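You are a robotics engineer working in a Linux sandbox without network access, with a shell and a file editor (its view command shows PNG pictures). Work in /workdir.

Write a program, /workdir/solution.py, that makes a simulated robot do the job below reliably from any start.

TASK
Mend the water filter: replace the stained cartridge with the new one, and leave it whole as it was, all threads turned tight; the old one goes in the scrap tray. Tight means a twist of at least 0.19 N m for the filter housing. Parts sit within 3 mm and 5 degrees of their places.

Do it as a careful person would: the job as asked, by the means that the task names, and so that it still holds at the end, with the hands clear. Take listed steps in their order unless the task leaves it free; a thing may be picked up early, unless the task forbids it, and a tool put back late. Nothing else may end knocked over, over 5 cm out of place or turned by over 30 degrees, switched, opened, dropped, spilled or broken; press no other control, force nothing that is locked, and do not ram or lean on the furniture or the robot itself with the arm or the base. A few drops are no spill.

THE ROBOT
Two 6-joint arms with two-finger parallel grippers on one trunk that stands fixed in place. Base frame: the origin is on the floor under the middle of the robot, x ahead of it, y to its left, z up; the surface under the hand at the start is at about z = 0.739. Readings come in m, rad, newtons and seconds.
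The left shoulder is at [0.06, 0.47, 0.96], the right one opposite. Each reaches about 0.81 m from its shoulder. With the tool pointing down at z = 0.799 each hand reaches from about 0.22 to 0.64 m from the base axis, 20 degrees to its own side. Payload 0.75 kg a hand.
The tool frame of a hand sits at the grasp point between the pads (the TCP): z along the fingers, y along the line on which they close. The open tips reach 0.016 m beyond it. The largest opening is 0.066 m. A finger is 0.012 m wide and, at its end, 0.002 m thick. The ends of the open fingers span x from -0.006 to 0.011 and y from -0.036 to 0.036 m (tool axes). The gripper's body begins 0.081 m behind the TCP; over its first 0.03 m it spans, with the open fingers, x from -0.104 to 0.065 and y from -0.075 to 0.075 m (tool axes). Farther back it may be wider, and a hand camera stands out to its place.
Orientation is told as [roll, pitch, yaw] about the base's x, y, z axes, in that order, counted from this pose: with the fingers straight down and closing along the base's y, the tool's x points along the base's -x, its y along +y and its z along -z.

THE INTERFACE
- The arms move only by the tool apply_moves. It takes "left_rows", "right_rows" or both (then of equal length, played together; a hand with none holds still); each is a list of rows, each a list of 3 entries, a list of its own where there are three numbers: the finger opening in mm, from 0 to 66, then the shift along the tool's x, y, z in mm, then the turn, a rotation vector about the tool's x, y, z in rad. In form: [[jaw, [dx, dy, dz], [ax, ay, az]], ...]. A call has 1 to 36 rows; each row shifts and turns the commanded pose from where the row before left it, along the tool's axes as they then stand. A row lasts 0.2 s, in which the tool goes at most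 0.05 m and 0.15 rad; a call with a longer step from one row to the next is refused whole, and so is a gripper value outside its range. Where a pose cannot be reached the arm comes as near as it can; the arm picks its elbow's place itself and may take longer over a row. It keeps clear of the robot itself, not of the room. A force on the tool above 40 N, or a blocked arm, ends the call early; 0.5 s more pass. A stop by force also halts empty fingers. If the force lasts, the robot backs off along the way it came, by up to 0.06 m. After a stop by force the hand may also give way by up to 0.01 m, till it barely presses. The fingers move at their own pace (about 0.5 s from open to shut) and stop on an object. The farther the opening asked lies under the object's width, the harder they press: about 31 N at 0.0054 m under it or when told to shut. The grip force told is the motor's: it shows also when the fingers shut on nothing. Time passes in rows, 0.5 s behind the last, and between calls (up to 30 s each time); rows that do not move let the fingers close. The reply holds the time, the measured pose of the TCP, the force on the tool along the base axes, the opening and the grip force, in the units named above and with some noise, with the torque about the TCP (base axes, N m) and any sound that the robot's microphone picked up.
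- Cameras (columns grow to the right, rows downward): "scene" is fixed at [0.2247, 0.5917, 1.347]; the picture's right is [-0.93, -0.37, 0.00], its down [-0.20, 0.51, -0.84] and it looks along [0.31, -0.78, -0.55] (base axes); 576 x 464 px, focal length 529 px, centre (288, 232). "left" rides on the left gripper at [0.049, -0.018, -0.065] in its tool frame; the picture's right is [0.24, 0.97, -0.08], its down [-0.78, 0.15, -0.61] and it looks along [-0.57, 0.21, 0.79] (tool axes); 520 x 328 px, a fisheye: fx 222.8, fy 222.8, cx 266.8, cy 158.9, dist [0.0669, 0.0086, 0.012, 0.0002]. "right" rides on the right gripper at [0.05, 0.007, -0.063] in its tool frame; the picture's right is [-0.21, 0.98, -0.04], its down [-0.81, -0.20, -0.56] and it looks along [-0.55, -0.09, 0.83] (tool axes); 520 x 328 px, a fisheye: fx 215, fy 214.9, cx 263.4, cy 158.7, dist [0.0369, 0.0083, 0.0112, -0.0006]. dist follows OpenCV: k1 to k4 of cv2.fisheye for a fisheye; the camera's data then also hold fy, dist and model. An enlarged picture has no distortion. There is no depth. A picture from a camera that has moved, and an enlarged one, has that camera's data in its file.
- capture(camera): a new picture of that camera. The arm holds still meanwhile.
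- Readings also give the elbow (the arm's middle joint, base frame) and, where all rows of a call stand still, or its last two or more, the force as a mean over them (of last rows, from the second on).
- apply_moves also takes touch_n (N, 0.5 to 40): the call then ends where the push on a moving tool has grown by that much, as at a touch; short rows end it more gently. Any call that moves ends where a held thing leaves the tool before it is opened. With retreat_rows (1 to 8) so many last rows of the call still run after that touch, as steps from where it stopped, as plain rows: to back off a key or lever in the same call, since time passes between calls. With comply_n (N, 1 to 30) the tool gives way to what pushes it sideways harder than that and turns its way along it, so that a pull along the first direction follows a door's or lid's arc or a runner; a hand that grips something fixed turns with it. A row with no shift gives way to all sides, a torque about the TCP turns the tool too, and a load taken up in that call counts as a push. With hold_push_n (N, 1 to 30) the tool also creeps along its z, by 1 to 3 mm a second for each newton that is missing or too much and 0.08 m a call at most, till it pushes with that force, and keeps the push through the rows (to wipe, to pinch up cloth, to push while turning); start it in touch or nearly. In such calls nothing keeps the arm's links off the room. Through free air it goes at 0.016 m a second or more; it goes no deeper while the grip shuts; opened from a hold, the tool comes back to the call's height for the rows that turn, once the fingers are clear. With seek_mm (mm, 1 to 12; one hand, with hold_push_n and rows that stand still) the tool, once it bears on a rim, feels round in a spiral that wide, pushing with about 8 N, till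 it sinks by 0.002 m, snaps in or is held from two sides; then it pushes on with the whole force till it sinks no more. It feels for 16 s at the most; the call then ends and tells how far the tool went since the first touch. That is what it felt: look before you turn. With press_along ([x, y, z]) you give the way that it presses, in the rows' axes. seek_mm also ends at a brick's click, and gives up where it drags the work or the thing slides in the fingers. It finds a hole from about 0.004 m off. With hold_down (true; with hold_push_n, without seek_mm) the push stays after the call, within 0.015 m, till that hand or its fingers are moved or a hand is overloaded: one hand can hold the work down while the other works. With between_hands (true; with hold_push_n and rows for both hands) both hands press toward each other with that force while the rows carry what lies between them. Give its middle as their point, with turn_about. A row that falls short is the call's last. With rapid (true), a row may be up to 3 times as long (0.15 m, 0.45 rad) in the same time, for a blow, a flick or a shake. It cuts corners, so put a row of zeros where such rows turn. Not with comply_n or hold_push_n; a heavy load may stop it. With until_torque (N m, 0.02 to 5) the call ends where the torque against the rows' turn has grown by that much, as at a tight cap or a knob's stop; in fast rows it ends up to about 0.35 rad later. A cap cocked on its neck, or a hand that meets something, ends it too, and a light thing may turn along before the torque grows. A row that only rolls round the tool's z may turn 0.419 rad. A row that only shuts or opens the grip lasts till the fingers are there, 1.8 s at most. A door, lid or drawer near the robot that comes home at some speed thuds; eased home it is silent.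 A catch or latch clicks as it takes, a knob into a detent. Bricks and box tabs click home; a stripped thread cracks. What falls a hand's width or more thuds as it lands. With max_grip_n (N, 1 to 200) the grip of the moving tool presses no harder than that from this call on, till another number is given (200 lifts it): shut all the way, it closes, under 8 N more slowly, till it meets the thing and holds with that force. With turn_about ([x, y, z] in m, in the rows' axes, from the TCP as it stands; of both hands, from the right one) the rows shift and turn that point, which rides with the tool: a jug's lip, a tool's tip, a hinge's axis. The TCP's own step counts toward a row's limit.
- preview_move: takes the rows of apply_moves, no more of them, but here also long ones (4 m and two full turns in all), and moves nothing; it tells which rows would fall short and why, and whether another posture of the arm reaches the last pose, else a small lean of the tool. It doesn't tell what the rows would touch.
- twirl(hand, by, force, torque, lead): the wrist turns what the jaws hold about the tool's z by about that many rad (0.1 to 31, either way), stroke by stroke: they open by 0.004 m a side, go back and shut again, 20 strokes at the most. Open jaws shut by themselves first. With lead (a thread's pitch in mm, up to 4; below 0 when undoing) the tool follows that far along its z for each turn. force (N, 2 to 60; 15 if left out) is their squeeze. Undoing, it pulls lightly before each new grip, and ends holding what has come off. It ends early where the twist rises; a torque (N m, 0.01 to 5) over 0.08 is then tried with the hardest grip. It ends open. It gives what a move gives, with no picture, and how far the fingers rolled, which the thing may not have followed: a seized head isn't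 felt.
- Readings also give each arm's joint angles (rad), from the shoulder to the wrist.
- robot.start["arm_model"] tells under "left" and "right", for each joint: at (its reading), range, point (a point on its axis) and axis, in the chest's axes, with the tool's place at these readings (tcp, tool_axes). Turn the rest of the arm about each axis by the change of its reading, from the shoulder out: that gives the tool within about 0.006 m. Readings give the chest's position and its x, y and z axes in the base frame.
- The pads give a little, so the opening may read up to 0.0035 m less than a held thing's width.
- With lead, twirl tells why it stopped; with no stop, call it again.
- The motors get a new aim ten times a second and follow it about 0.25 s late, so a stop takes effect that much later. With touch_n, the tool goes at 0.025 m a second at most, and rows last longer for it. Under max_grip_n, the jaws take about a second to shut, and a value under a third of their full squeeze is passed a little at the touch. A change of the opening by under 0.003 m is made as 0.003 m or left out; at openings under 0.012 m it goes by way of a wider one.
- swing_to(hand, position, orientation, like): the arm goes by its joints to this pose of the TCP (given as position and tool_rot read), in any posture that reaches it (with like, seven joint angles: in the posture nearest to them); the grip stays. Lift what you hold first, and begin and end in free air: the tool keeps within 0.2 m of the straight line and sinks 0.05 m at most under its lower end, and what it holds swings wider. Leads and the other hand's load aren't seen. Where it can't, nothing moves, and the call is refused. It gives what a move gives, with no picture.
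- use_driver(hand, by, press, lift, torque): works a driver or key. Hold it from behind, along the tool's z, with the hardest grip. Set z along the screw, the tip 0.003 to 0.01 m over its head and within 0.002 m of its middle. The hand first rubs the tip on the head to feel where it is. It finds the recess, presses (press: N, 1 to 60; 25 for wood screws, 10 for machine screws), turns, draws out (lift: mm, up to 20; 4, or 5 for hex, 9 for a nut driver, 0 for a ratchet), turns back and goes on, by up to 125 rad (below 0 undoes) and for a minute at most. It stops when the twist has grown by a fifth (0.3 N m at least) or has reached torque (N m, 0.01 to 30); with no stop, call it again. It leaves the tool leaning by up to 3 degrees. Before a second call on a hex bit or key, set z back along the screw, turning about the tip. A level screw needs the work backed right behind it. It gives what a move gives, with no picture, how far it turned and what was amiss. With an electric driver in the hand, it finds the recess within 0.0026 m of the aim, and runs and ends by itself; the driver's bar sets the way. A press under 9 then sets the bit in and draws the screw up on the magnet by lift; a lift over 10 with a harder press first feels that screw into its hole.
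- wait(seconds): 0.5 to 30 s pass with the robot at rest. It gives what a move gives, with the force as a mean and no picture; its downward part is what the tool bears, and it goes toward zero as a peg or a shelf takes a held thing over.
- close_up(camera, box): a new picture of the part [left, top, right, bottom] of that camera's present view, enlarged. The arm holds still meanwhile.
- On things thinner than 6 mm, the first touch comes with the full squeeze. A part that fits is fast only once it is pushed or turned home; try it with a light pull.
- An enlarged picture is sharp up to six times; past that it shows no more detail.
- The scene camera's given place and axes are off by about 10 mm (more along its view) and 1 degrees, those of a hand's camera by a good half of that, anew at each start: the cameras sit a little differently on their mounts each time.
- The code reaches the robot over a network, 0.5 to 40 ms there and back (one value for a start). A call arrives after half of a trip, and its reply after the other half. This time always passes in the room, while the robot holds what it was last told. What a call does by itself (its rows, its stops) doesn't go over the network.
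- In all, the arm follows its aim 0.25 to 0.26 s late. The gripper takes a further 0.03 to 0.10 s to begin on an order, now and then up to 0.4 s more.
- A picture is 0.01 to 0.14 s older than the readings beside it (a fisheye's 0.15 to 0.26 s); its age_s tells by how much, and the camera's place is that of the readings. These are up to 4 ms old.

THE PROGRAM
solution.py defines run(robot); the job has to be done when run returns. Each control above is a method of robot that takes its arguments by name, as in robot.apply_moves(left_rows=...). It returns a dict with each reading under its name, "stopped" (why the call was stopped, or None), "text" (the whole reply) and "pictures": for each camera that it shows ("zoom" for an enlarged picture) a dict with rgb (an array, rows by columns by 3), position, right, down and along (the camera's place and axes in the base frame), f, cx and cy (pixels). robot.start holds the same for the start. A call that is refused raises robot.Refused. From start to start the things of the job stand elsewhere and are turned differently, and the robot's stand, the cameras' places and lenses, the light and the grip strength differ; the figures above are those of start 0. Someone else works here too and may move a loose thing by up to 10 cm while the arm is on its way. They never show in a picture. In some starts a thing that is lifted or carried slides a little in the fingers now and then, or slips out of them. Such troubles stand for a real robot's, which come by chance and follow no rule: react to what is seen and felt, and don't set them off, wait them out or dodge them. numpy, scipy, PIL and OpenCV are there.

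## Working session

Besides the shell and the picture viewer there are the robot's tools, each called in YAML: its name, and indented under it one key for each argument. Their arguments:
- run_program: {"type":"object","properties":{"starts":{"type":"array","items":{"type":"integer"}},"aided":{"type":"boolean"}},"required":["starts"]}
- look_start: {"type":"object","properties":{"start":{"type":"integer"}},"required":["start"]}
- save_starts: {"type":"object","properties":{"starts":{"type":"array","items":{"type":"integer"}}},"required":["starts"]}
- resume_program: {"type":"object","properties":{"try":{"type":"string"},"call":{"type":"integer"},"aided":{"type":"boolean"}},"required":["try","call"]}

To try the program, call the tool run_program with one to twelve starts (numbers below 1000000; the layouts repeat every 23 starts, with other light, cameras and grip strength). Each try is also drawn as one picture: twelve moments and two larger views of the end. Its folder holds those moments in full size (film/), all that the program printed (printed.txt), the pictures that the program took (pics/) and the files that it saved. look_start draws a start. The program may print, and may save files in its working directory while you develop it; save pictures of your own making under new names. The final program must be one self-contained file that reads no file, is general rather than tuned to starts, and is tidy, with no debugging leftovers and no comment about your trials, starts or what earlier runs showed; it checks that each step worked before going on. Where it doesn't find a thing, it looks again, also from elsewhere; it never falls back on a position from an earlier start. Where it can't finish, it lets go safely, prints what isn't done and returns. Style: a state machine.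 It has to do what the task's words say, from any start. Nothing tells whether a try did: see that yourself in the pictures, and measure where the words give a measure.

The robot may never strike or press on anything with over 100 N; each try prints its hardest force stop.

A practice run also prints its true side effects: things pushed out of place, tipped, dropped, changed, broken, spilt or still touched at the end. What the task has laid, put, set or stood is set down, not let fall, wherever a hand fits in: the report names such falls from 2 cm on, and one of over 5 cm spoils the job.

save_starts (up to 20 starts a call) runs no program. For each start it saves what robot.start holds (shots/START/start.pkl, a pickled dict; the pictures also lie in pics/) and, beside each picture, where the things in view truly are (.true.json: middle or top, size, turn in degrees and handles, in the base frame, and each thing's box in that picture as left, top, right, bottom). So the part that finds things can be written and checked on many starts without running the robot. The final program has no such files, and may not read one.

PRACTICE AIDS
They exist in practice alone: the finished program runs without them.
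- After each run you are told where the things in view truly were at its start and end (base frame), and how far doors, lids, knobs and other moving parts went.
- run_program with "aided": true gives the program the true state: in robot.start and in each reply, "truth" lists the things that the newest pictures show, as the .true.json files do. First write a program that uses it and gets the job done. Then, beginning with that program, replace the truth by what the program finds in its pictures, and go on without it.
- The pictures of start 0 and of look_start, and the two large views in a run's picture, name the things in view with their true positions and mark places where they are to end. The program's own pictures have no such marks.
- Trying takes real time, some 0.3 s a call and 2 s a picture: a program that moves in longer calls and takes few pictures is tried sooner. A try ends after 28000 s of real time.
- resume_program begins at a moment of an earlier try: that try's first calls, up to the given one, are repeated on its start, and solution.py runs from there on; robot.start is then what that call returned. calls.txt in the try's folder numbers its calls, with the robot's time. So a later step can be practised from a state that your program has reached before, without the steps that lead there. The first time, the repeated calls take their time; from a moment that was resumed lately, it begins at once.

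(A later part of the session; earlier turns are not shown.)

```bash
cd /workdir && sed -n 60,620p final.py
```

```text
def swing(a, b):
    """The shortest rotation that takes direction a to direction b."""
    return rot(unit(np.cross(a, b)) * angle_between(a, b))


def about(point, axes):
    """The rotation `axes` about `point`, as a pose."""
    return pose(point - axes @ point, axes)


def wrap(angle):
    return (angle + np.pi) % (2 * np.pi) - np.pi


def heading(angle):
    return np.array([np.cos(angle), np.sin(angle), 0.0])


def bearing(vector):
    return np.arctan2(vector[1], vector[0])


def pointing(yaw=0.0, lean=0.0):
    """Tool axes with the fingers down, then leaning out by `lean` towards `yaw`."""
    return rot(UP * yaw) @ rot([0, -lean, 0]) @ FINGERS_DOWN


def shoved(frame, a, b):
    """The frame, shifted and turned in the level as far as it is from pose a to pose b."""
    turn = rotvec(b[:3, :3] @ a[:3, :3].T)
    return pose(frame[:3, 3] + (b - a)[:3, 3] * LEVEL, rot(UP * turn) @ frame[:3, :3])


def between(a, b, part):
    turn = rotvec(b[:3, :3] @ a[:3, :3].T)
    return pose(a[:3, 3] + part * (b[:3, 3] - a[:3, 3]), rot(part * turn) @ a[:3, :3])


# ------------------------------------------------------------------ shapes
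# A shape is a list of convex pieces, front to back. The filter's parts share one
# size factor, which is measured. Round parts have their origin in the middle of their foot.


class Piece:
    """A convex piece of one colour; only the outline at its `crisp` corners is an edge."""

    def __init__(self, colour, corners, crisp=None):
        self.colour = colour
        self.corners = np.asarray(corners, float)
        self.crisp = np.ones(len(corners), bool) if crisp is None else crisp(self.corners)


def lathe(*profile):
    angles = np.linspace(0, 2 * np.pi, 60, endpoint=False)
    return np.concatenate([np.c_[r * np.cos(angles), r * np.sin(angles), np.full(60, z)]
                           for r, z in profile])


def rounded_block(back, front, side, radius, *profile):
    centres = [(front - radius, side - radius), (back + radius, side - radius),
               (back + radius, radius - side), (front - radius, radius - side)]
    return np.array([(x, y, z) + (radius - inset) * heading((k + part) * np.pi / 2)
                     for inset, z in profile for k, (x, y) in enumerate(centres)
                     for part in np.linspace(0, 1, 6)])


def finger(opening, side, length=1.0):
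    tip = np.array([[-2, 0, 16], [8, 0, 16], [8, 1.72, 16], [-2, 1.72, 16]])
    root = np.array([[-13.1, 3, -15], [14, 3, -15], [14, 15.55, -15], [-13.1, 15.55, -15]])
    return (np.r_[tip, tip + length * (root - tip)] + (0, opening / 2, 0)) * (1, side, 1)


def screen(*profile):
    """A piece that only hides what lies behind it."""
    return Piece("dark", lathe(*profile), lambda c: np.zeros(len(c), bool))


def lifted(shape, height):
    return [Piece(piece.colour, piece.corners + UP * height, lambda _: piece.crisp) for piece in shape]


def corners_of(shape):
    return np.concatenate([piece.corners for piece in shape])


def sized(size):
    return np.diag([size, size, size, 1.0])


def rigid(frame):
    """A shape's pose without its size factor."""
    return pose(frame[:3, 3], frame[:3, :3] / norm(frame[:3, 0]))


def beside_block(points):
    """How far points, in the filter's own frame, lie outside its block as seen from above."""
    corners = corners_of(BLOCK)
    return np.maximum(corners.min(0) - points, points - corners.max(0))[..., :2].max(-1)


def tray_shape(length, width):
    return [Piece("red", rounded_block(-length / 2, length / 2, width / 2, 9.0, (8, 0), (0, TRAY_RIM)))]


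DECK, NECK_TOP, SPIGOT_TOP, TAP_TOP = 33.0, 46.0, 50.0, 191.0
SKIRT_TOP, KNOB_TOP, TRAY_FLOOR, TRAY_RIM = 11.4, 22.5, 4.0, 35.0
TAP_LINE = ([(-100, 23, z) for z in range(40, 155, 12)]
            + [(-137 + 37 * np.cos(a), 23, 150 + 37 * np.sin(a)) for a in np.linspace(0, 4.0, 13)])

BLOCK = [Piece("white", rounded_block(-128.8, 55.4, 58.0, 6.0,
                                      (3.7, 0), (0, 3.7), (0, DECK - 3.6), (3.6, DECK)))]
HOUSING_TOP = [Piece("blue", lathe((27.05, 130), (29, 128.1), (29, 118)), lambda c: c[:, 2] > 120)]
HOUSING_FOOT = [Piece("blue", lathe((29.4, 0), (29.9, 12), (29.9, 14), (29, 118)), lambda c: c[:, 2] < 13)]
CARTRIDGE_TOP = [Piece("navy", lathe((19.75, 106.8), (19.75, 98.8)), lambda c: c[:, 2] > 102)]
CARTRIDGE_FOOT = [Piece("blue", lathe((19.75, 0), (19.75, 8), (19, 98)), lambda c: c[:, 2] < 1)]
STAINED_PLEATS = [Piece("red", lathe((19, 8), (19, 98.8)))]
SKIRT = lathe((23.2, SKIRT_TOP), (23.8, SKIRT_TOP - 0.6), (23.8, 0))
CAP_TOP = [screen((7.5, SKIRT_TOP), (7.5, KNOB_TOP)), Piece("grey", SKIRT)]


# ------------------------------------------------------------------ vision

COLOURS = {"blue": (-0.6, -0.4, 1.0), "navy": (-0.7, -0.47, 1.0), "dark": (-0.3, -0.4, -0.3),
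           "grey": (0.1, -1.2, 0.7), "drab": (0.8, -1.6, 0.75), "white": (0.9, -0.6, 0.4), "red": (1.0, -1.0, 0.0)}
FAR, NEAR = (10, 7, 5, 3, 2, 2), (6, 4, 3, 2, 2)


def within(polygon, pixels, margin):
    """Which pixels lie in the convex hull of `polygon`, widened by `margin`."""
    hull = cv2.convexHull(polygon.astype(np.float32))[:, 0].astype(float)
    sides = np.roll(hull, -1, 0) - hull
    normals = sides[:, ::-1] * (1, -1) / (norm(sides, axis=1)[:, None] + 1e-9)
    return (pixels @ normals.T - (hull * normals).sum(1) < margin).all(1)


class Fit:
    """A fitted pose; for each piece, its visible outline points and the share of them on an edge."""

    def __init__(self, frame, shares, counts):
        self.pose, self.shares, self.counts = frame, np.array(shares), np.array(counts)

    def good(self, share=0.6, count=8):
        """Whether enough is in sight, and each piece that is in plain sight fits."""
        judged = self.counts >= count
        return bool(self.counts[judged].sum() >= 2 * count and self.shares[judged].min() >= share)

    def support(self):
        return self.shares @ self.counts


class View:
    """An undistorted picture, its camera's pose, and the things that hide parts of it."""

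    def __init__(self, picture, camera=None):
        self.rgb = np.asarray(picture["rgb"], np.float32)
        self.focal = picture["f"]
        self.centre = np.array([picture["cx"], picture["cy"]]) - 0.5
        if camera is None:
            axes = np.array([picture["right"], picture["down"], picture["along"]]).T
            camera = pose(1000 * np.array(picture["position"]), rot(rotvec(axes)))
        self.camera = camera
        self.covers = []
        self._layers = {}

    def layer(self, colour, blur=0.8):
        if (colour, blur) not in self._layers:
            mixed = self.rgb @ np.array(COLOURS[colour], np.float32)
            self._layers[colour, blur] = cv2.GaussianBlur(mixed, (0, 0), blur)
        return self._layers[colour, blur]

    def tint(self, colour):
        """A colour's layer, whatever the brightness."""
        return self.layer(colour) / (15 - 3 * self.layer("dark"))

    def pixels(self, points):
        local = (points - self.camera[:3, 3]) @ self.camera[:3, :3]
        return self.centre + self.focal * local[..., :2] / np.maximum(local[..., 2:], 5.0)

    def at_height(self, point, height):
        """Where the line of sight through the point has this height."""
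        eye = self.camera[:3, 3]
        return eye + (point - eye) * (height - eye[2]) / (point[2] - eye[2])

    def shows(self, pixels, covers=()):
        seen = ((pixels > 4) & (pixels < np.array(self.rgb.shape[1::-1]) - 5)).all(1)
        for polygon in itertools.chain(self.covers, covers):
            seen &= ~within(polygon, pixels, 4)
        return seen

    @staticmethod
    def sample(layer, pixels):
        return map_coordinates(layer, [pixels[..., 1], pixels[..., 0]], order=1, mode="nearest")

    def outline(self, shape, frame, covers=(), gap=4.0):
        """For each piece, the visible points of its outline and their outward normals."""
        drawn = [self.pixels(carry(frame, piece.corners)) for piece in shape]
        result = []
        for rank, (piece, corners) in enumerate(zip(shape, drawn)):
            starts = cv2.convexHull(corners.astype(np.float32), returnPoints=False).ravel()
            ends = np.roll(starts, -1)
            sides = corners[ends] - corners[starts]
            lengths = norm(sides, axis=1) + 1e-9
            run = np.r_[0, np.cumsum(lengths)]
            step = np.clip(gap, run[-1] / 600, run[-1] / 48)
            along = np.arange(step / 2, run[-1], step)
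            k = np.searchsorted(run, along) - 1
            part = ((along - run[k]) / lengths[k])[:, None]
            points = piece.corners[starts[k]] * (1 - part) + piece.corners[ends[k]] * part
            normals = sides[k, ::-1] * (1, -1) / lengths[k, None]
            in_front = [np.concatenate(drawn[:rank])] if rank else []
            keep = self.shows(self.pixels(carry(frame, points)), [*covers, *in_front])
            keep &= piece.crisp[starts[k]] | piece.crisp[ends[k]]
            result.append((points[keep], normals[keep]))
        return result

    def edges(self, colour, pixels, normals, reach):
        """How far along each normal the colour ends, and whether it clearly does."""
        steps = np.arange(-reach - 2, reach + 2.01, 0.5)
        across = np.array([-1.5, 0, 1.5])[:, None] * (normals[:, ::-1] * (-1, 1))[:, None, None]
        probes = pixels[:, None, None] + steps[:, None, None] * normals[:, None, None] + across
        profile = self.sample(self.layer(colour), probes).mean(2)
        drop = profile[:, :-6] - profile[:, 6:]
        rows = np.arange(len(pixels))
        k = np.clip(drop.argmax(1), 1, drop.shape[1] - 2)
        before, peak, after = drop[rows, k - 1], drop[rows, k], drop[rows, k + 1]
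        clear = (peak > 4) & (peak >= before) & (peak >= after)
        shift = 0.25 * (before - after) / np.minimum(before - 2 * peak + after, -1e-6)
        return np.where(clear, steps[k + 3] + shift, 0.0), clear

    def contrast(self, shape, frames, covers=()):
        """How well the outline meets edges at each of many poses near the first one."""
        frames = np.asarray(frames)
        total = np.zeros(len(frames))
        for piece, (points, normals) in zip(shape, self.outline(shape, frames[0], covers)):
            moved = points @ frames[:, :3, :3].transpose(0, 2, 1) + frames[:, None, :3, 3]
            pixels, layer = self.pixels(moved), self.layer(piece.colour, 1.5)
            drop = self.sample(layer, pixels - 2.5 * normals) - self.sample(layer, pixels + 2.5 * normals)
            total += np.clip(drop, 0, 12).sum(1) / (len(points) + 8)
        return total

    def slide(self, shape, frame, reach, covers=()):
        """The pose, shifted across the line of sight by up to `reach`, that fits best."""
        sight = carry(frame, corners_of(shape).mean(0)) - self.camera[:3, 3]
        axes = swing(UP, unit(sight) * np.sign(sight[2]))
        count = min(int(reach / (2.5 * norm(sight) / self.focal)) + 1, 25)
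        grid = np.linspace(-reach, reach, 2 * count + 1)
        frames = [frame] + [pose(axes @ (x, y, 0)) @ frame for x in grid for y in grid]
        return frames[self.contrast(shape, frames, covers).argmax()]

    def refine(self, shape, frame, covers=(), reaches=FAR, shift=20.0, tilt=4 * DEG):
        """Draws the outline onto the nearest edges; `shift` and `tilt` tell how far to trust `frame`."""
        pivot = carry(frame, corners_of(shape).mean(0))
        spread = np.r_[np.ones(3) * shift, np.ones(3) * tilt]

        def moved(change):
            change = change * spread
            return pose(change[:3]) @ about(pivot, rot(change[3:])) @ frame

        def measure(change, reach):
            found = []
            for piece, (points, normals) in zip(shape, self.outline(shape, moved(change), covers)):
                pixels = self.pixels(carry(moved(change), points))
                found.append((points, normals, pixels, *self.edges(piece.colour, pixels, normals, reach)))
            return found

        change = np.zeros(6)
        for reach in reaches:
            points, normals, pixels, offsets, clear = map(np.concatenate, zip(*measure(change, reach)))
            for _ in range(3):
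                misses = np.array([((self.pixels(carry(moved(change + nudge), points)) - pixels) * normals).sum(1)
                                   - offsets for nudge in np.r_[np.zeros((1, 6)), 1e-4 * np.eye(6)]])
                slopes = (misses[1:] - misses[0]) / 1e-4
                weights = clear / (1 + (5 * misses[0] / reach) ** 2) / (0.4 * reach) ** 2
                change = change - np.linalg.solve((slopes * weights) @ slopes.T + np.eye(6),
                                                  (slopes * weights) @ misses[0] + change)
        hits = [clear & (abs(offsets) < 1.0) for *_, offsets, clear in measure(change, 3)]
        return Fit(moved(change), [hit.sum() / max(len(hit), 1) for hit in hits], [len(hit) for hit in hits])

    def plan(self, layer, height, area, step):
        """A layer as seen from straight above, had all of it the given height."""
        xs, ys = np.arange(area[0], area[1], step), np.arange(area[2], area[3], step)
        points = np.stack([*np.meshgrid(xs, ys, indexing="ij"), np.full((len(xs), len(ys)), height)], -1)
        pixels = self.pixels(points)
        seen = self.shows(pixels.reshape(-1, 2)).reshape(pixels.shape[:2])
        return self.sample(layer, pixels), seen, points

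    def discs(self, colour, radius, height, area, most=5):
        """The likeliest middles of level discs of about this radius and height."""
        step = radius / 12
        level, seen, points = self.plan(self.layer(colour), height, area, step)
        slopes = np.array(np.gradient(cv2.GaussianBlur(level, (0, 0), 0.8)))
        slopes = slopes * seen / (norm(slopes, axis=0) + 3)
        offsets = np.mgrid[-18:19, -18:19]
        distance = norm(offsets, axis=0) + 1e-9
        radii = np.arange(10.0, 15.1, 0.5)
        scores = []
        for r in radii:
            ring = np.exp(-(distance - r) ** 2)
            scores.append(-sum(cv2.filter2D(slope, -1, ring * offset / distance / ring.sum(),
                                            borderType=cv2.BORDER_CONSTANT)
                               for slope, offset in zip(slopes, offsets)))
        best, which = np.max(scores, 0), np.argmax(scores, 0)
        eye, found = self.camera[:3, 3], []
        while len(found) < most and best.max() > 0.2:
            at = np.unravel_index(best.argmax(), best.shape)
            found.append(eye + (points[at] - eye) * 12 / radii[which[at]])
            best[norm(points - points[at], axis=2) < 0.6 * radius] = 0
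        return found


def fit_ends(view, top, foot, frame, lean=8 * DEG):
    """Fits both ends of a housing or cartridge whose top lies about as `frame` says."""
    frame = view.refine(top, frame, reaches=(8, 5, 3, 2), tilt=0.5 * DEG).pose
    middle = carry(frame, corners_of(top).mean(0))
    grid = np.linspace(-lean, lean, 31)
    frames = [frame] + [about(middle, rot(rigid(frame)[:3, :2] @ (x, y))) @ frame for x in grid for y in grid]
    lid = view.pixels(carry(frame, corners_of(top)))
    return view.refine(top + foot, frames[view.contrast(foot, frames, [lid]).argmax()], reaches=NEAR)


def around(frame, reach):
    """The square area around a pose."""
    x, y = frame[:2, 3]
    return x - reach, x + reach, y - reach, y + reach


def best_of(fits, share=0.6, count=8):
    return max((fit for fit in fits if fit.good(share, count)), key=Fit.support, default=None)


def find_filter(view, shape, size, floor, area):
    """The best fit of the closed filter in the area, or None."""
    height = corners_of(HOUSING_TOP)[:, 2].max()
    for top in view.discs("blue", 29 * size, floor + (DECK + height) * size, area):
        housing = fit_ends(view, HOUSING_TOP, HOUSING_FOOT, pose(top - UP * height * size) @ sized(size))
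        if housing.shares[0] < 0.6:
            continue
        frames = [housing.pose @ pose(-UP * DECK, rot(UP * yaw)) for yaw in np.arange(0, 360, 3) * DEG]
        covers = [view.pixels(carry(housing.pose, corners_of(HOUSING_TOP + HOUSING_FOOT)))]
        scores = [view.contrast(BLOCK, [frame], covers)[0] for frame in frames]
        fit = best_of([view.refine(shape, frames[k], reaches=reaches)
                       for k in np.argsort(scores)[-4:] for reaches in (FAR, NEAR)], count=15)
        if fit:
            return fit
    return None


def find_moved(view, shape, frame, covers=()):
    """The best fit of something that was shoved over the table from `frame`, or None."""
    frames = [view.slide(shape, frame @ pose(axes=rot(UP * yaw)), 120.0, covers)
              for yaw in np.arange(-42, 43, 7) * DEG]
    return best_of([view.refine(shape, frame, covers) for frame in frames], count=20)


def lying_guesses(view, radius, length, band, height, area, step=3.0, most=5):
    """The likeliest poses of a lying round part with a blue band at each end, either way round."""
    level, seen, points = view.plan(view.tint("blue"), height, area, step)
    blue = np.clip(level / 0.16, 0, 1) * seen
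    offsets = step * np.mgrid[-32:33, -32:33]
    yaws, scores = np.arange(0, 180, 6) * DEG, []
    for yaw in yaws:
        along, across = np.tensordot(rot(-UP * yaw)[:2, :2], offsets, 1)
        near = (abs(along) < length / 2 + 20) & (abs(across) < radius + 12)
        masks = [(abs(end * along - (length - band) / 2) < band / 2 + 2) & (abs(across) < radius) for end in (1, -1)]
        *inside, outside = (cv2.filter2D(blue, -1, mask / mask.sum(), borderType=cv2.BORDER_CONSTANT)
                            for mask in masks + [near & ~np.any(masks, 0)])
        scores.append(np.min(inside, 0) - outside)
    scores, found = np.array(scores), []
    while len(found) < 2 * most and scores.max() > 0.08:
        k, *at = np.unravel_index(scores.argmax(), scores.shape)
        middle, axis = points[tuple(at)], heading(yaws[k])
        found += [pose(middle - way * length / 2, swing(UP, way)) for way in (axis, -axis)]
        alike = abs(np.sin(yaws - yaws[k])) < 0.5
        scores[alike[:, None, None] & (norm(points - middle, axis=2) < 25)] = 0
    return found


def housing_bands(view, frame):
    """How wide the blue bands at the foot and at the top of a lying housing look; the closed end's is wider."""
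    facing = bearing(carry(inv(frame), view.camera[:3, 3]))
    flanks = np.array([28.5 * heading(facing + side * angle * DEG) for side in (1, -1) for angle in (40, 50, 60, 70)])
    depths, widths = np.arange(15, 30, 0.25), []
    for heights in (depths, corners_of(HOUSING_TOP)[:, 2].max() - depths):
        points = carry(frame, flanks[:, None] + np.outer(heights, UP))
        profile = view.sample(view.tint("blue"), view.pixels(points)).mean(0)
        widths.append(depths[4 + (profile[:-8] - profile[8:]).argmax()])
    return widths


def looks_grey(view, frame):
    """Whether the disc at `frame` has the cap's dull colour."""
    face = view.pixels(carry(frame, lathe(*[(r, SKIRT_TOP / 2) for r in (11, 16, 21)])))
    return np.percentile(abs(view.sample(view.tint("blue"), face) - 0.01), 80) < 0.07


def looks_hollow(view, frame):
    """Whether a dark wall runs inside the rim of the face at `frame`, as on the cap's open side."""
    rings = np.array([view.sample(view.layer("dark"), view.pixels(carry(frame, lathe((r, 0)))))
                      for r in (22.2, 21.6, 20, 19.5, 19, 18.5)])
    return np.percentile(1 - rings[2:].max(0) / rings[:2].mean(0), 65) > 0.17


def free_table(view, base, size, area, step=3.0):
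    """The visible points of the area, and how far inside the bare table each lies (below 0: outside)."""
    layers = [view.plan(cv2.GaussianBlur(view.rgb[..., k], (0, 0), 1.0), base[2, 3], area, step) for k in range(3)]
    _, seen, points = layers[0]
    shade = cv2.GaussianBlur(np.log(np.dstack([layer[0] for layer in layers]) + 8), (0, 0), 0.8)
    tint = shade - shade.mean(2, keepdims=True)
    gap = beside_block(carry(inv(base), points) / size)
    beside = seen & (gap > 10) & (gap < 50)
    steep = norm(np.gradient(shade, axis=(0, 1)), axis=0).max(2) > 0.04
    bare = seen & (gap > 0) & ~steep & (norm(tint - np.median(tint[beside], 0), axis=2) < 0.12)
    bare = cv2.medianBlur(bare.astype(np.uint8), 3)
    labels = cv2.connectedComponents(bare, connectivity=4)[1]
    table = (labels > 0) & (np.bincount(labels[beside], minlength=labels.max() + 1)[labels] > 25)
    inside, outside = (cv2.distanceTransform(np.pad(mask, 1).astype(np.uint8), cv2.DIST_L2, 5)[1:-1, 1:-1]
                       for mask in (table, seen & ~table))
    picked = seen[::4, ::4]
    return points[::4, ::4][picked], step * (inside - outside)[::4, ::4][picked]


def find_tray(view, floor, area, step=2.0):
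    """The red tray's pose, length and width, and whether all of it is in sight; or None."""
    level, seen, points = view.plan(view.tint("red"), floor + TRAY_RIM, area, step)
    red = cv2.morphologyEx((seen & (level > 0.17)).astype(np.uint8), cv2.MORPH_CLOSE, np.ones((11, 11)))
    count, labels, stats, _ = cv2.connectedComponentsWithStats(red)
    if count < 2 or stats[1:, cv2.CC_STAT_AREA].max() * step ** 2 < 4000:
        return None
    tray = labels == stats[1:, cv2.CC_STAT_AREA].argmax() + 1
    (x, y), sides, angle = cv2.minAreaRect(points[tray][:, :2].astype(np.float32))
    whole = seen[cv2.dilate(tray.astype(np.uint8), np.ones((5, 5))) > 0].all()
    yaw = (angle + 90 * (sides[1] > sides[0])) * DEG
    return pose((x, y, floor), rot(UP * yaw)), max(sides), min(sides), whole


# -------------------------------------------------------------------- arms

JOINTS = [0, 1, 3, 4, 5, 6]
PITCHING = np.array([0, 1, 1, 0, 1, 0])
OPEN, TIP, WRIST, REACH = 66.0, 16.0, 200.0, 595.0
TRUNK_FRONT, TRUNK_TOP = 200.0, 870.0
HAND_BOXES = np.array([[(-8, -36, -5), (12, 36, 16)], [(-20, -55, -45), (20, 55, -5)],
                       [(-30, -75, -81), (30, 75, -45)], [(30, -30, -81), (65, 30, -52)],
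                       [(-45, -75, -220), (65, 75, -81)], [(-104, -35, -150), (-45, 35, -81)]], float)
DEAD_BAND = np.array([0.28, 1.5, 0.85, 0.33, 0.5, 0.2]) * DEG
WIDE_BOX, NEAR_BOX = [80, 20, 460, 220], [125, 0, 425, 230]
LONG_BOX, FINGER_BOX = [110, 0, 430, 290], [130, 30, 390, 290]
REST = {"left": pose((320, 260, 1070), pointing(-0.5, 0.2)), "right": pose((320, -250, 1070), pointing(0.5, 0.1))}


class Trouble(Exception):
    """A step did not work."""


class Link:
    """Passes calls on to the robot and keeps the newest readings."""

    def __init__(self, robot):
        self.robot = robot
        self.readings = dict(robot.start)

    def call(self, name, **arguments):
        try:
            reply = getattr(self.robot, name)(**arguments)
        except self.robot.Refused as refusal:
            raise Trouble(f"{name} was refused: {refusal}") from refusal
        self.readings.update(reply)
        return reply


class Arm:
    """One arm.

    `slack` is how far its joints truly stand from their readings, `lead` how far their aims
    run ahead to take up friction, and `stand` where its own frame lies in the common one.
    """

    def __init__(self, link, side):
        self.link, self.side = link, side
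        model = link.readings["arm_model"][side]
        chest = pose(1000 * np.array(link.readings["chest position"]),
                     rot(rotvec(np.array(link.readings["chest axes"]).T)))
        self.home = chest @ pose(1000 * np.array(model["tcp"]), rot(rotvec(np.array(model["tool_axes"]).T)))
        axes = np.array([chest[:3, :3] @ unit(model["axis"][k]) for k in JOINTS])
        self.senses = np.r_[np.ones(5), np.sign(axes[5] @ self.home[:3, 2])]  # the roll counts about the tool's z
        self.axes = self.senses[:, None] * axes
        self.pivots = carry(chest, 1000 * np.array(model["point"])[JOINTS])
        self.zero = self.senses * np.array(model["at"])[JOINTS]
        self.limits = np.sort(self.senses * np.array(model["range"])[JOINTS].T, 0)
        self.lens = link.readings["pictures"][side]
        self.stand = np.eye(4)
        self.slack = np.zeros(6)
        self.lead = np.zeros(6)
        self.mount = None
        self.jaw = OPEN

    @property
    def shoulder(self):
        return carry(self.stand, self.pivots[1])

    def read(self, name):
        return np.array(self.link.readings[f"{self.side}_{name}"], float)

    def opening(self):
        return 1000 * float(self.read("opening"))

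    def forward(self, joints):
        """The tool's pose at these joint angles, and how it changes with each of them."""
        frame, pivots, axes = self.stand, [], []
        for pivot, axis, angle in zip(self.pivots, self.axes, joints - self.zero):
            pivots.append(carry(frame, pivot))
            axes.append(frame[:3, :3] @ axis)
            frame = frame @ about(pivot, rot(axis * angle))
        frame = frame @ self.home
        return frame, np.c_[np.cross(axes, frame[:3, 3] - pivots), 200 * np.array(axes)].T

    def solve(self, goal, joints):
        """The joint angles near `joints` that bring the tool to `goal`, or next to it."""
        for _ in range(40):
            frame, slopes = self.forward(joints)
            miss = np.r_[goal[:3, 3] - frame[:3, 3], 200 * rotvec(goal[:3, :3] @ frame[:3, :3].T)]
            if norm(miss) < 0.01:
                break
            step = np.linalg.solve(slopes.T @ slopes + (10 + 300 * norm(miss)) * np.eye(6), slopes.T @ miss)
            joints = joints + step
            joints[2] = abs(joints[2])
        return joints

    def joints(self):
        axes = Rotation.from_euler("xyz", self.read("tool_rot")).as_matrix() @ FINGERS_DOWN
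        return self.solve(self.stand @ pose(1000 * self.read("position"), axes),
                          self.senses * self.read("joint angles")[JOINTS])

    def pose(self):
        return self.forward(self.joints() + self.slack)[0]

    def upright(self, place, roll=0.0):
        """The tool at `place`, pointing down, with the wrist's roll reading about `roll`."""
        return pose(place, pointing(bearing(place - self.shoulder) - roll - self.slack[5]))

    def stretch(self, goal):
        return norm(carry(goal, -UP * WRIST) - self.shoulder)

    def strain(self, goal):
        """A small cost for poses with the arm folded or stretched, or the wrist rolled far."""
        roll = wrap(bearing(-goal[:3, 1]) + np.pi / 2 - bearing(carry(goal, -UP * WRIST) - self.shoulder))
        return abs(self.stretch(goal) - 440) / 25 + abs(roll)

    def leaning(self, goal, pivot=None):
        """The goal, leaned out about `pivot` as far as it takes to come within reach."""
        pivot = goal[:3, 3] if pivot is None else pivot
        axis = unit(np.cross(pivot - self.shoulder, UP))
        leaned = (about(pivot, rot(axis * angle)) @ goal for angle in np.arange(0, 70, 0.25) * DEG)
        return next((frame for frame in leaned if self.stretch(frame) < REACH), goal)

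    def eased(self, goal):
        """The goal, with the tool leaned out or turned downwards as far as it takes to get there."""
        down, joints = pose(goal[:3, 3], swing(goal[:3, 2], -UP) @ goal[:3, :3]), self.joints()
        for part in np.linspace(0, 1, 11):
```

```bash
cd /workdir && sed -n 620,1130p final.py
```

```text
        for part in np.linspace(0, 1, 11):
            frame = self.leaning(between(goal, down, part))
            if self.is_easy(frame, joints):
                return frame
        return self.leaning(goal)

    def facing(self, target, distance, lean=0.0, aside=0.0):
        """A pose from which the camera sees `target` clear of the fingers."""
        axes = pointing(bearing(target - self.shoulder) + aside, lean)
        eye = np.array([50.0, 0, -64]) if self.mount is None else self.mount[:3, 3] * (1, 0, 1)
        sight = rot([0, 22.5 * DEG, 0]) @ (UP * TIP - eye)
        return self.leaning(pose(target - axes @ (eye + sight * (distance - eye[2]) / sight[2]), axes), target)

    def posture(self, goal, joints):
        """The readings at the goal on the way from `joints`, and how far the tool rolls; or None."""
        axes = self.forward(joints + self.slack)[0][:3, :3]
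        unrolled = pose(goal[:3, 3], swing(axes[:, 2], goal[:3, 2]) @ axes)
        end = self.solve(unrolled, joints + self.slack) - self.slack
        roll = wrap(end[5] + bearing((inv(unrolled) @ goal)[:3, 0])) - end[5]
        end[5] += roll
        short = norm(self.forward(end + self.slack)[0][:3, 3] - goal[:3, 3])
        return (end, roll) if short < 2 and (np.clip(end, *self.limits) == end).all() else None

    def is_easy(self, goal, joints):
        """Whether the tool gets to the goal with its wrist well bent and no joint near its end."""
        found = self.stretch(goal) < REACH and self.posture(goal, joints)
        return bool(found) and found[0][4] > 0.35 and abs(found[0] - self.limits)[:, :5].min() > 0.1

    def reaches(self, goal):
        """Whether the hand gets to the goal from above with ease, and is clear of the trunk there."""
        if not all(self.is_easy(frame, self.joints()) for frame in (goal, raised(goal, 70))):
            return False
        hand = carry(goal, [point for box in HAND_BOXES for point in itertools.product(*np.linspace(*box, 5).T)])
        return not ((hand[:, 0] < TRUNK_FRONT) & (hand[:, 2] < TRUNK_TOP)).any()

    def route(self, goals, pace=25.0):
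        """Joint readings along straight lines through the goals, a row apart."""
        route, here = [self.joints()], self.pose()
        for goal in goals:
            found = self.posture(goal, route[-1])
            if not found:
                raise Trouble(f"the {self.side} arm cannot reach its goal")
            roll = UP * found[1]
            turn = np.hypot(found[1], angle_between(here[:3, 2], goal[:3, 2]))
            count = int(max(norm(goal[:3, 3] - here[:3, 3]), 250 * turn) / pace) + 1
            for part in np.arange(1, count + 1) / count:
                frame = between(here, goal @ pose(axes=rot(-roll)), part) @ pose(axes=rot(part * roll))
                route.append(self.solve(frame, route[-1] + self.slack) - self.slack)
            here = goal
        return route

    def follow(self, route, relax=False, **options):
        frames = [self.forward(route[0] + self.lead)[0]]
        for before, joints in zip(route, route[1:]):
            self.lead = np.clip(self.lead + 3 * (joints - before), -0.35 * DEAD_BAND, 0.35 * DEAD_BAND)
            frames.append(self.forward(joints + self.lead)[0])
        if relax:
            self.lead = self.lead * PITCHING
            frames.append(self.forward(route[-1] + self.lead)[0])
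        steps = [inv(a) @ b for a, b in zip(frames, frames[1:])]
        return self.play([[self.jaw, step[:3, 3].tolist(), rotvec(step[:3, :3]).tolist()] for step in steps],
                         **options)

    def play(self, rows, **options):
        """Runs the rows. Tells whether a stop that was asked for ended them; any other is a trouble."""
        for start in range(0, len(rows), 36):
            reply = self.link.call("apply_moves", **{f"{self.side}_rows": rows[start:start + 36]}, **options)
            if reply["stopped"]:
                if {"until_torque", "touch_n"} & set(options) and "left the tool" not in reply["stopped"]:
                    return True
                raise Trouble(f"the {self.side} arm was stopped: {reply['stopped']}")
        return False

    def move(self, *goals, pace=25.0, **options):
        return self.follow(self.route(goals, pace), **options)

    def draw_back(self, pace=6.0):
        goals = [self.leaning(self.pose() @ pose(-UP * back)) for back in (50, 42, 35, 28, 20)]
        self.move(*[goal for goal in goals if self.posture(goal, self.joints())][:1], pace=pace)

    def settle(self, goal):
        """Comes down to the goal with each joint running one way, so that its friction repeats."""
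        route = self.route([self.leaning(raised(goal, 20))], 12.0)
        end = self.solve(goal, route[-1] + self.slack) - self.slack
        way = np.where(PITCHING, np.sign(end - route[-1]), 1)
        back = route[-1] - way * np.array([0.7, 1.2, 0.6, 1.2, 1.0, 1.2]) * DEG
        route = [joints + (back - route[-1]) * k / (len(route) - 1) for k, joints in enumerate(route)]
        route += [back + (end - back) * part for part in (0, 0.3, 0.55, 0.7, 0.8, 0.87, 0.93, 0.97, 1, 1)]
        self.follow(route, relax=True)

    def press(self, goals, force=5.0):
        """Steps down through the goals until something bears the hand. Tells how far over its aim, else None."""
        aim, pushes = self.joints(), [self.read("force")[2]]
        for goal in goals:
            before, aim = aim, self.solve(goal, aim + self.slack) - self.slack
            self.follow([before, (before + aim) / 2, aim])
            lag = self.pose()[2, 3] - goal[2, 3]
            if self.read("force")[2] > np.median(pushes) + force or lag > 10:
                return lag
            pushes.append(self.read("force")[2])
        return None

    def roll(self, angle, pace=0.4, sink=0.0, **options):
        count = int(abs(angle) / pace) + 1
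        return self.play([[self.jaw, [0, 0, sink / count], [0, 0, angle / count]]] * count, **options)

    def stay(self, count=1, **options):
        return self.play([[self.jaw, [0, 0, 0], [0, 0, 0]]] * count, **options)

    def set_jaw(self, opening, **options):
        self.jaw = float(np.clip(opening, 0, OPEN))
        return self.stay(2, **options)

    def box_on(self, target, radius):
        """The part of the camera's picture that shows a ball around `target`."""
        sight, lens = carry(inv(self.pose() @ self.mount), target), self.lens
        middle = (lens["cx"], lens["cy"]) + lens["f"] * angle_between(sight, UP) * unit(sight[:2])
        half = np.clip(lens["f"] * radius / norm(sight), 45, 150)
        middle = np.clip(middle, half, np.array(np.shape(lens["rgb"])[1::-1]) - half)
        return np.r_[middle - half, middle + half].astype(int).tolist()

    def look(self, box=NEAR_BOX):
        self.link.call("wait", seconds=0.5)
        picture = self.link.call("close_up", camera=self.side, box=box)["pictures"]["zoom"]
        if self.mount is None:
            return View(picture)
        hand = self.pose()
        view = View(picture, hand @ self.mount)
        view.covers = [view.pixels(carry(hand, finger(self.opening(), side, 1.8))) for side in (1, -1)]
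        return view

    def find_camera(self, goals):
        """Finds where the camera sits on the hand, from the open fingers' outline at one of these poses."""
        found = []
        for goal in goals if self.mount is None else []:
            self.move(goal)
            view = self.look(FINGER_BOX)
            view.camera = inv(self.forward(self.joints())[0]) @ view.camera
            shape = [Piece("dark", finger(self.opening(), side), lambda c: c[:, 2] > 0) for side in (1, -1)]
            sight = unit(UP * TIP - view.camera[:3, 3])
            for depth in range(-16, 17, 4):
                start = view.slide(shape, pose(depth * sight), 12.0)
                fit = view.refine(shape, start, reaches=NEAR, shift=8.0, tilt=0.3 * DEG)
                if fit.good(0.55, 25):
                    found.append((fit.shares.mean(), inv(fit.pose) @ view.camera))
            if any(share > 0.93 for share, _ in found):
                break
        if found:
            self.mount = max(found, key=first)[1]
        if self.mount is None:
            raise Trouble(f"the {self.side} camera does not see its fingers")


# ------------------------------------------------------------- calibration

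OFFSET_SPREAD = np.array([0.5, 1.0, 1.5, 3.0, 3.0, 4.0]) * DEG
PLAY_SPREAD = np.array([0.7, 0.2, 0.3, 0.4, 0.4, 1.0]) * DEG


def calibrate(arm, sightings, size, size_spread):
    """The filter's pose and size, and the arm's mean slack, that explain all sightings.

    A sighting holds the joint readings and the camera's pose in the filter's own
    unscaled frame. One that disagrees with the others is struck from the list.
    """
    def unpack(x):
        return pose(x[:3], rot(UP * x[3])), x[4], x[5:]

    def misses(x):
        frame, factor, offsets = unpack(x)
        result = [offsets / OFFSET_SPREAD, [(factor - size) / size_spread]]
        for joints, camera in sightings:
            hand = frame @ pose(factor * camera[:3, 3], camera[:3, :3]) @ inv(arm.mount)
            expected, slopes = arm.forward(joints + offsets)
            miss = np.r_[hand[:3, 3] - expected[:3, 3], 200 * rotvec(hand[:3, :3] @ expected[:3, :3].T)]
            scatter = (slopes * PLAY_SPREAD ** 2) @ slopes.T + np.eye(6)
            result.append(np.linalg.solve(np.linalg.cholesky(scatter), miss))
        return np.concatenate(result)

    joints, camera = sightings[-1]
    guess = arm.forward(joints)[0] @ arm.mount @ sized(size) @ inv(camera)
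    start = np.r_[guess[:3, 3], bearing(guess[:3, 0]), size, np.zeros(6)]
    solved = least_squares(misses, start, loss="soft_l1", f_scale=2.0, x_scale="jac")
    if abs(solved.fun).max() < 3.5:
        return unpack(solved.x)
    if len(sightings) < 3:
        raise Trouble("the views of the filter do not agree")
    del sightings[norm(solved.fun[7:].reshape(-1, 6), axis=1).argmax()]
    return calibrate(arm, sightings, size, size_spread)


# --------------------------------------------------------------- the bench

TABLE_AREA, ROLLING_AREA = (150, 720, -520, 380), (130, 830, -600, 480)
EASY_REACH, FAR_REACH, TRAIL = 555.0, 597.0, 300.0
ON_FILTER, STANDING, FALLEN, IN_HAND = "on the filter", "standing on the table", "fallen over", "in the hand"
IN_TRAY, LOST, GIVEN_UP = "in the tray", "out of sight", "not found or out of reach"
SEARCH_STEPS = [(0, 0), (-90, 0), (0, -130), (0, 130), (90, -70), (90, 70), (-150, -200), (-150, 200), (200, 0),
                (200, -200)]
TABLE_VIEWS = [(-20, -140, 0), (20, -210, 0), (-70, -70, 0)]
SIDE_VIEWS = [(0.0, 0.0), (0.4, 1.2), (0.4, -1.2), (-0.3, 0.0), (0.45, 0.0)]


def crowding(gaps):
    return np.maximum(15 - gaps, 0).sum()


class Part:
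    """A round part and where it is.

    `band` is the width of its blue ends. `grip` is counted from its foot; `seat`, and
    `entry` where it first meets its mate, from the table.
    """

    def __init__(self, name, top, foot, band, grip, seat, entry, squeeze):
        self.name, self.top, self.foot, self.band = name, top, foot, band
        self.grip, self.seat, self.entry, self.squeeze = grip, seat, entry, squeeze
        self.radius, _, self.height = top[-1].corners.max(0)
        self.body = lathe((self.radius, 0), (self.radius, self.height))
        self.place = ON_FILTER
        self.pose = self.in_hand = None

    def held_across(self):
        return self.in_hand[2, 2] > -0.95


class Bench:
    """What is known of the things on the bench, and how the hands keep clear of them."""

    def __init__(self, robot):
        self.link = Link(robot)
        self.right, self.left = Arm(self.link, "right"), Arm(self.link, "left")
        self.old, self.new = (Part(name, CARTRIDGE_TOP, CARTRIDGE_FOOT, 8, 97, DECK, SPIGOT_TOP, 25)
                              for name in ("stained cartridge", "new cartridge"))
        self.cap = Part("centring cap", CAP_TOP, [], 0, 19, 131.8, 139.8, 22)
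        self.housing = Part("housing", HOUSING_TOP, HOUSING_FOOT, 22, 120, DECK + 0.3, 145.0, 200)
        self.new.place = LOST
        self.parts = [self.old, self.new, self.cap, self.housing]
        self.holds = {self.right: None, self.left: None}
        self.size, self.floor = 1.03, 739.0
        self.base = self.tray = self.tray_shape = None
        self.ground, self.room, self.backdrop = np.zeros((0, 3)), np.zeros(0), np.zeros((0, 4))

    def scaled(self, frame):
        return frame @ sized(self.size)

    def level(self, height):
        """The filter's own frame, this high up its axis."""
        return self.base @ pose(UP * height * self.size)

    def along(self, part, share):
        """The point on the part's axis at this share of its height."""
        return carry(self.scaled(part.pose), UP * part.height * share)

    def offset(self, part):
        """Where the part's foot lies from its seat, in the filter's axes."""
        return carry(inv(self.level(part.seat)), part.pose[:3, 3])

    def lies_in_tray(self, part):
        ends = carry(inv(self.tray), [self.along(part, 0), self.along(part, 1)])
        return (abs(ends) < corners_of(self.tray_shape).max(0) + UP * 10).all() and np.ptp(ends[:, 2]) < 22

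    def filter_shape(self):
        fitted = [part for part in self.parts if part.place == ON_FILTER and part is not self.holds[self.right]]
        if not fitted:
            return [screen((26, DECK), (26, NECK_TOP))] + BLOCK
        return lifted(fitted[-1].top, fitted[-1].seat) + [screen((29, DECK))] + BLOCK

    def obstacles(self, but=None):
        """Balls (x, y, z, radius) that fill the filter and the parts on the table."""
        tower = corners_of(self.filter_shape())[:, 2].max()
        balls = [(self.base, (x, y, 16), 17) for x in np.linspace(-112, 39, 9) for y in np.linspace(-41, 41, 5)]
        balls += [(self.base, (0, 0, z), 32) for z in np.linspace(25, tower - 20, 7)]
        balls += [(self.base, point, 9) for point in TAP_LINE]
        for part in self.parts:
            if part.place in (STANDING, FALLEN) and part is not but:
                balls += [(part.pose, (0, 0, z), part.radius + 2) for z in np.linspace(10, part.height - 10, 7)]
        return np.array([(*carry(self.scaled(frame), point), radius * self.size) for frame, point, radius in balls])

    def clutter(self, but=None):
        """The obstacles, the tray's rim, and what stands behind the filter."""
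        length, width, height = corners_of(self.tray_shape).max(0)
        steps = np.linspace(-1, 1, 17)
        rim = [(*carry(self.tray, (length * x, width * y, height - 4)), 4)
               for x in steps for y in steps if max(abs(x), abs(y)) == 1]
        beyond = (abs(carry(inv(self.tray), self.backdrop[:, :3])[:, :2]) > (length + 20, width + 20)).any(1)
        return np.r_[self.obstacles(but), rim, self.backdrop[beyond]]

    def in_backdrop(self, point):
        tall = self.backdrop[self.backdrop[:, 2] > self.floor + 80]
        return (norm(tall[:, :2] - point[:2], axis=1) < 20).any()

    def gaps(self, hand, balls):
        """For each box of the open hand, its least gap to the balls or (but for the fingers) the table."""
        local = carry(inv(hand), np.concatenate([balls[:, :3] - UP * rise for rise in (0, 50, 100)]))[:, None]
        beyond = np.maximum(HAND_BOXES[:, 0] - local, local - HAND_BOXES[:, 1])
        gaps = norm(np.maximum(beyond, 0), axis=2) + np.minimum(beyond.max(2), 0) - np.tile(balls[:, 3:], (3, 1))
        heights = (HAND_BOXES[2:] * hand[2, :3]).min(1).sum(1) + hand[2, 3] - self.floor
        return np.minimum(gaps.min(0), np.r_[np.inf, np.inf, heights])

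    def free_spots(self, part):
        """Bare places within the right hand's reach, and how well each suits; the housing leaves one for the cap."""
        balls = self.obstacles(but=part)
        reach = norm(self.ground[:, :2] - self.right.shoulder[:2], axis=1)
        gaps = norm(self.ground[:, None, :2] - balls[:, :2], axis=2) - balls[:, 3]
        usable = (self.room > 36) & (gaps.min(1) > 36) & (reach > 240) & (reach < 540)
        usable &= self.ground[:, 0] > TRUNK_FRONT + 90
        if not usable.any():
            raise Trouble("no free place is seen on the table")
        spots, room = self.ground[usable], self.room[usable] - 45
        gap = gaps[usable][:, balls[:, 2] > self.floor + 60].min(1)
        for other in self.parts:
            if other.place == FALLEN:
                gap = np.minimum(gap, norm(spots - self.along(other, 0.5), axis=1) - 70)
        score = np.minimum(room, gap - 115)
        if part is self.housing and self.cap.place == ON_FILTER:
            left_for_cap = np.minimum(score, norm(spots[:, None] - spots, axis=2) - 145).max(1)
            score = np.minimum(np.minimum(room, gap - 75), left_for_cap) + 0.05 * room
        return spots, score

    def nearer_pose(self):
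        """Where, on bare table, the filter is in the right hand's easy reach; its block trails on the way."""
        def dragged(place):
            return pose(place, rot(UP * carry(inv(self.base), place)[1] / TRAIL) @ self.base[:3, :3])

        def gaps(frame):
            return beside_block(carry(inv(self.scaled(frame)), self.ground))

        here = self.base[:3, 3]
        under, taken = np.r_[self.right.shoulder[:2], here[2]], (self.room < 0) & (gaps(self.base) > 15)
        frames = [dragged(under + EASY_REACH * heading(bearing(here - under) + turn * DEG)) for turn in range(-8, 9)]
        return min(frames, key=lambda frame: norm(frame[:3, 3] - here) + crowding(gaps(frame)[taken] - 25) / 15)

    def safe_heights(self, path, hang, width):
        """How high the hand has to be at each point of a path, with a load that hangs so low and so wide."""
        balls = self.obstacles()
        gaps = norm(path[:, None, :2] - balls[:, :2], axis=2) - balls[:, 3]
        over = np.select([gaps < width, gaps < 70, gaps < 135], [hang + 15, TIP + 15, -35], -np.inf)
        return (balls[:, 2] + balls[:, 3] + over).max(1, initial=self.floor + 50 + hang)

    def travel(self, arm, goal):
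        """Takes the hand to the goal, over whatever stands in the way; an upright load goes up and down aslant."""
        here, part = arm.pose(), self.holds[arm]
        load = np.r_[[UP * TIP], carry(self.scaled(part.in_hand), part.body) if part else np.zeros((0, 3))]
        load = np.concatenate([load @ frame[:3, :3].T for frame in (here, goal)])
        wide = max(here[2, 2], goal[2, 2]) > -0.94 or (part and part.held_across())
        path = np.linspace(here[:3, 3], goal[:3, 3], 30)
        heights = self.safe_heights(path, -load[:, 2].min(), 170 if wide else norm(load[:, :2], axis=1).max() + 30)
        stops = [(here, 0, heights.max()), (goal, -1, heights.max())]
        if part and not wide and np.ptp(heights) > 30:
            up, down = (max(np.argmax(way > way[0]), 1) for way in (heights, heights[::-1]))
            stops = [(here, 0, heights[0]), (goal, up - 1, heights.max()),
                     (goal, -down, heights.max()), (goal, -1, heights[-1])]
        over = [arm.eased(pose((*path[k, :2], height), frame[:3, :3]))
                for frame, k, height in stops if path[k, 2] < height]
        direct = norm((path[-1] - path[0])[:2]) < 25 and norm(rotvec(goal[:3, :3] @ here[:3, :3].T)) < 0.3
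        arm.move(*([] if direct else over), goal)

    def rest(self, arm):
        if norm(arm.pose()[:3, 3] - REST[arm.side][:3, 3]) > 40:
            self.travel(arm, REST[arm.side])

    def make_way(self, arm):
        """Rests the other arm."""
        self.rest(self.left if arm is self.right else self.right)


class Lookout(Bench):
    """The looks that keep the knowledge of the bench up to date."""

    def look(self, arm, box=NEAR_BOX):
        """A picture; what the hand holds is measured in it."""
        view, part = arm.look(box), self.holds[arm]
        if part:
            self.check_grip(arm)
            if not part.held_across():
                self.see_held(view, part)
            part.pose = arm.pose() @ part.in_hand
            view.covers.append(view.pixels(carry(self.scaled(part.pose), part.body)))
        return view

    def gripping(self, arm):
        return abs(arm.opening() - 2 * self.holds[arm].radius * self.size + 1) < 6 and arm.jaw == 0

    def check_grip(self, arm):
        if not self.gripping(arm):
            raise Trouble(f"the {self.holds[arm].name} is not in the {arm.side} hand")

    def see_held(self, view, part):
        frame = self.scaled(self.right.pose() @ part.in_hand)
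        fit = view.refine(part.top + part.foot, frame, reaches=NEAR)
        if not fit.good():
            tops = [view.refine(part.top, view.slide(part.top, frame @ pose(-UP * slid), 8.0), tilt=8 * DEG)
                    for slid in (0, 6, 12)]
            fit = max(tops, key=lambda top: top.shares[-1])
            if part.foot:
                fit = best_of([fit_ends(view, part.top, part.foot, fit.pose, 5 * DEG)], 0.5) or fit
        if not fit.good(0.45):
            raise Trouble(f"the {part.name} is not seen in the hand")
        part.in_hand = inv(self.right.pose()) @ rigid(fit.pose)

    def see_filter(self, view, shape=None):
        """Finds the filter near where it was, on the table. Tells whether it is there."""
        shape, frame = shape or self.filter_shape(), self.scaled(self.base)
        height = np.clip(frame[2, 3], self.floor - 3, self.floor + 3)

        def fits_from(start):
            start = pose(view.at_height(start[:3, 3], height), start[:3, :3])
            return [view.refine(shape, start, reaches=reaches, shift=(20.0, 20.0, 3.0), tilt=2 * DEG)
                    for reaches in (FAR, NEAR)]

        fits = fits_from(frame)
        if not best_of(fits, 0.95, 15):
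            fits += fits_from(view.slide(shape, frame, 25.0))
        fit = best_of([fit for fit in fits if angle_between(fit.pose[:3, 2], UP) < 6 * DEG], count=15)
        if fit:
            self.base = rigid(fit.pose)
        return fit is not None

    def see_top(self, view, part, frame, reach=15.0, expected=True):
        """Finds the part's top near where `frame` puts it. Tells whether it is there."""
        start = view.slide(part.top, self.scaled(frame), reach)
        fit = view.refine(part.top, start, reaches=NEAR, tilt=0.2 * DEG)
        if not fit.good(0.85) and norm(frame[:2, 3] - self.base[:2, 3]) < 20:
            fit = view.refine(part.top, fit.pose, reaches=NEAR, tilt=6 * DEG)
            fit.pose = self.scaled(pose(carry(fit.pose, UP * part.grip) - UP * part.grip * self.size))
        distance = norm(carry(fit.pose, UP * part.height) - view.camera[:3, 3])
        share = 0.85 if not expected else 0.75 if part is not self.cap else 0.45 if part.place == STANDING else 0.55
        found = fit.good(share) and abs(fit.pose[2, 3] - frame[2, 3]) < 6 + 0.07 * distance
        if found:
            part.pose = rigid(fit.pose)
        return found

    def see_fitted(self, view, part):
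        """Finds the filter and, on its own, the part that is uppermost on it."""
        tower = screen((30, DECK), (part.radius + 2, part.seat + part.height + 8))
        return self.see_filter(view, [tower] + BLOCK) and any(
            self.see_top(view, part, self.level(part.seat + high), 10.0, high < 5) for high in (2, 15))

    def see_standing(self, view, part):
        """Finds the part upright, where it was or anywhere else on the table or the filter's deck."""
        if part.place == STANDING:
            x, y, z = part.pose[:3, 3]
            if self.see_top(view, part, pose((x, y, z if z > self.floor + 20 else self.floor)), 20.0):
                return True
        taken = [self.base] + [other.pose for other in self.parts if other.place == STANDING and other is not part]
        height, eye = part.height * self.size, view.camera[:3, 3]
        for step in (0, DECK):
            level = self.floor + step * self.size + height
            for top in view.discs(part.top[-1].colour, part.radius * self.size, level, TABLE_AREA):
                foot = view.at_height(top, level) - UP * height
                on_deck = beside_block(carry(inv(self.scaled(self.base)), foot)) < 0
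                if on_deck == (step > 0) and all(norm(foot[:2] - frame[:2, 3]) > 38 for frame in taken):
                    if not self.in_backdrop(foot) and self.see_top(view, part, pose(foot), 5.0, expected=False):
                        part.pose = pose(foot) if norm(top - eye) > 200 else part.pose
                        return True
        return False

    def fit_skirt(self, view, middle, axis, tilt):
        """Fits the loose cap's outline by its hue or by its darkness, whichever shows it better."""
        frame = self.scaled(pose(middle, swing(UP, axis))) @ pose(-UP * SKIRT_TOP / 2)
        shapes = [[Piece(colour, SKIRT)] for colour in ("drab", "grey")]
        fits = [view.refine(shape, view.slide(shape, frame, 20.0), tilt=tilt) for shape in shapes]
        for fit in fits:
            fit.shares *= -10 < carry(fit.pose, UP * SKIRT_TOP / 2)[2] - self.floor < DECK + 45
        return max(fits, key=lambda fit: fit.shares[0])

    def skirt_fits(self, view, middle):
        """The fits, at any slant, of the cap's outline near a point."""
        axes = [rot(heading(yaw * DEG) * tilt * DEG) @ UP for tilt in (33, 66) for yaw in range(0, 360, 45)]
        fits = [self.fit_skirt(view, middle, axis, 10 * DEG) for axis in [UP] + axes]
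        return [fit for fit in fits if fit.good(0.55, 12) and looks_grey(view, fit.pose)]

    def find_cap(self, views, middle):
        """The pose of the cap that explains its outlines from several sides, or None."""
        guesses = [(carry(fit.pose, UP * SKIRT_TOP / 2), unit(fit.pose[:3, 2]))
                   for view in views for fit in self.skirt_fits(view, middle)]
        trials = [[self.fit_skirt(view, *guess, 0.1 * DEG) for view in views] for guess in guesses]
        fits = max(trials, key=lambda fits: sum(fit.shares[0] for fit in fits if fit.good(0.3, 12)), default=[])
        seen = [(view, fit.pose) for view, fit in zip(views, fits) if fit.good(0.5, 12)]
        if len(seen) < 2 or np.ptp([frame[:3, 3] for _, frame in seen], axis=0).max() > 25:
            return None
        turned, faces = pose(UP * SKIRT_TOP, FINGERS_DOWN), []
        for view, frame in seen:
            facing = unit(frame[:3, 3] - view.camera[:3, 3]) @ frame[:3, 2]
            faces.append((abs(facing), view, frame if facing > 0 else frame @ turned))
        _, view, face = max(faces, key=first)
        return rigid(face if looks_hollow(view, face) else face @ turned)

    def cap_candidates(self, view):
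        """The middles of the grey discs that may be the cap, the nearest to its last place first."""
        found = []
        for disc in view.discs("grey", self.cap.radius * self.size, self.floor + 15, TABLE_AREA, most=8):
            middle = view.at_height(disc, self.floor + 15)
            if looks_grey(view, pose(middle) @ sized(0.6)) and not self.in_backdrop(middle):
                fit = best_of(self.skirt_fits(view, middle))
                found += [carry(fit.pose, UP * SKIRT_TOP / 2)] if fit else []
        return sorted(found, key=lambda middle: norm(middle[:2] - self.cap.pose[:2, 3]))

    def see_fallen_cap(self, view):
        """Finds the tipped or upturned cap where it was. Tells whether it is there."""
        cap = self.cap
        fit = self.fit_skirt(view, self.along(cap, 0.5), cap.pose[:3, 2], 0.3 * DEG)
        if fit.good(0.45):
            cap.pose = rigid(fit.pose)
        return fit.good(0.45)

    def looks_like(self, view, part, frame):
        """Whether what lies at `frame` is this cartridge by its stain, or the housing the right way round."""
        if part is self.housing:
            foot, top = housing_bands(view, frame)
```

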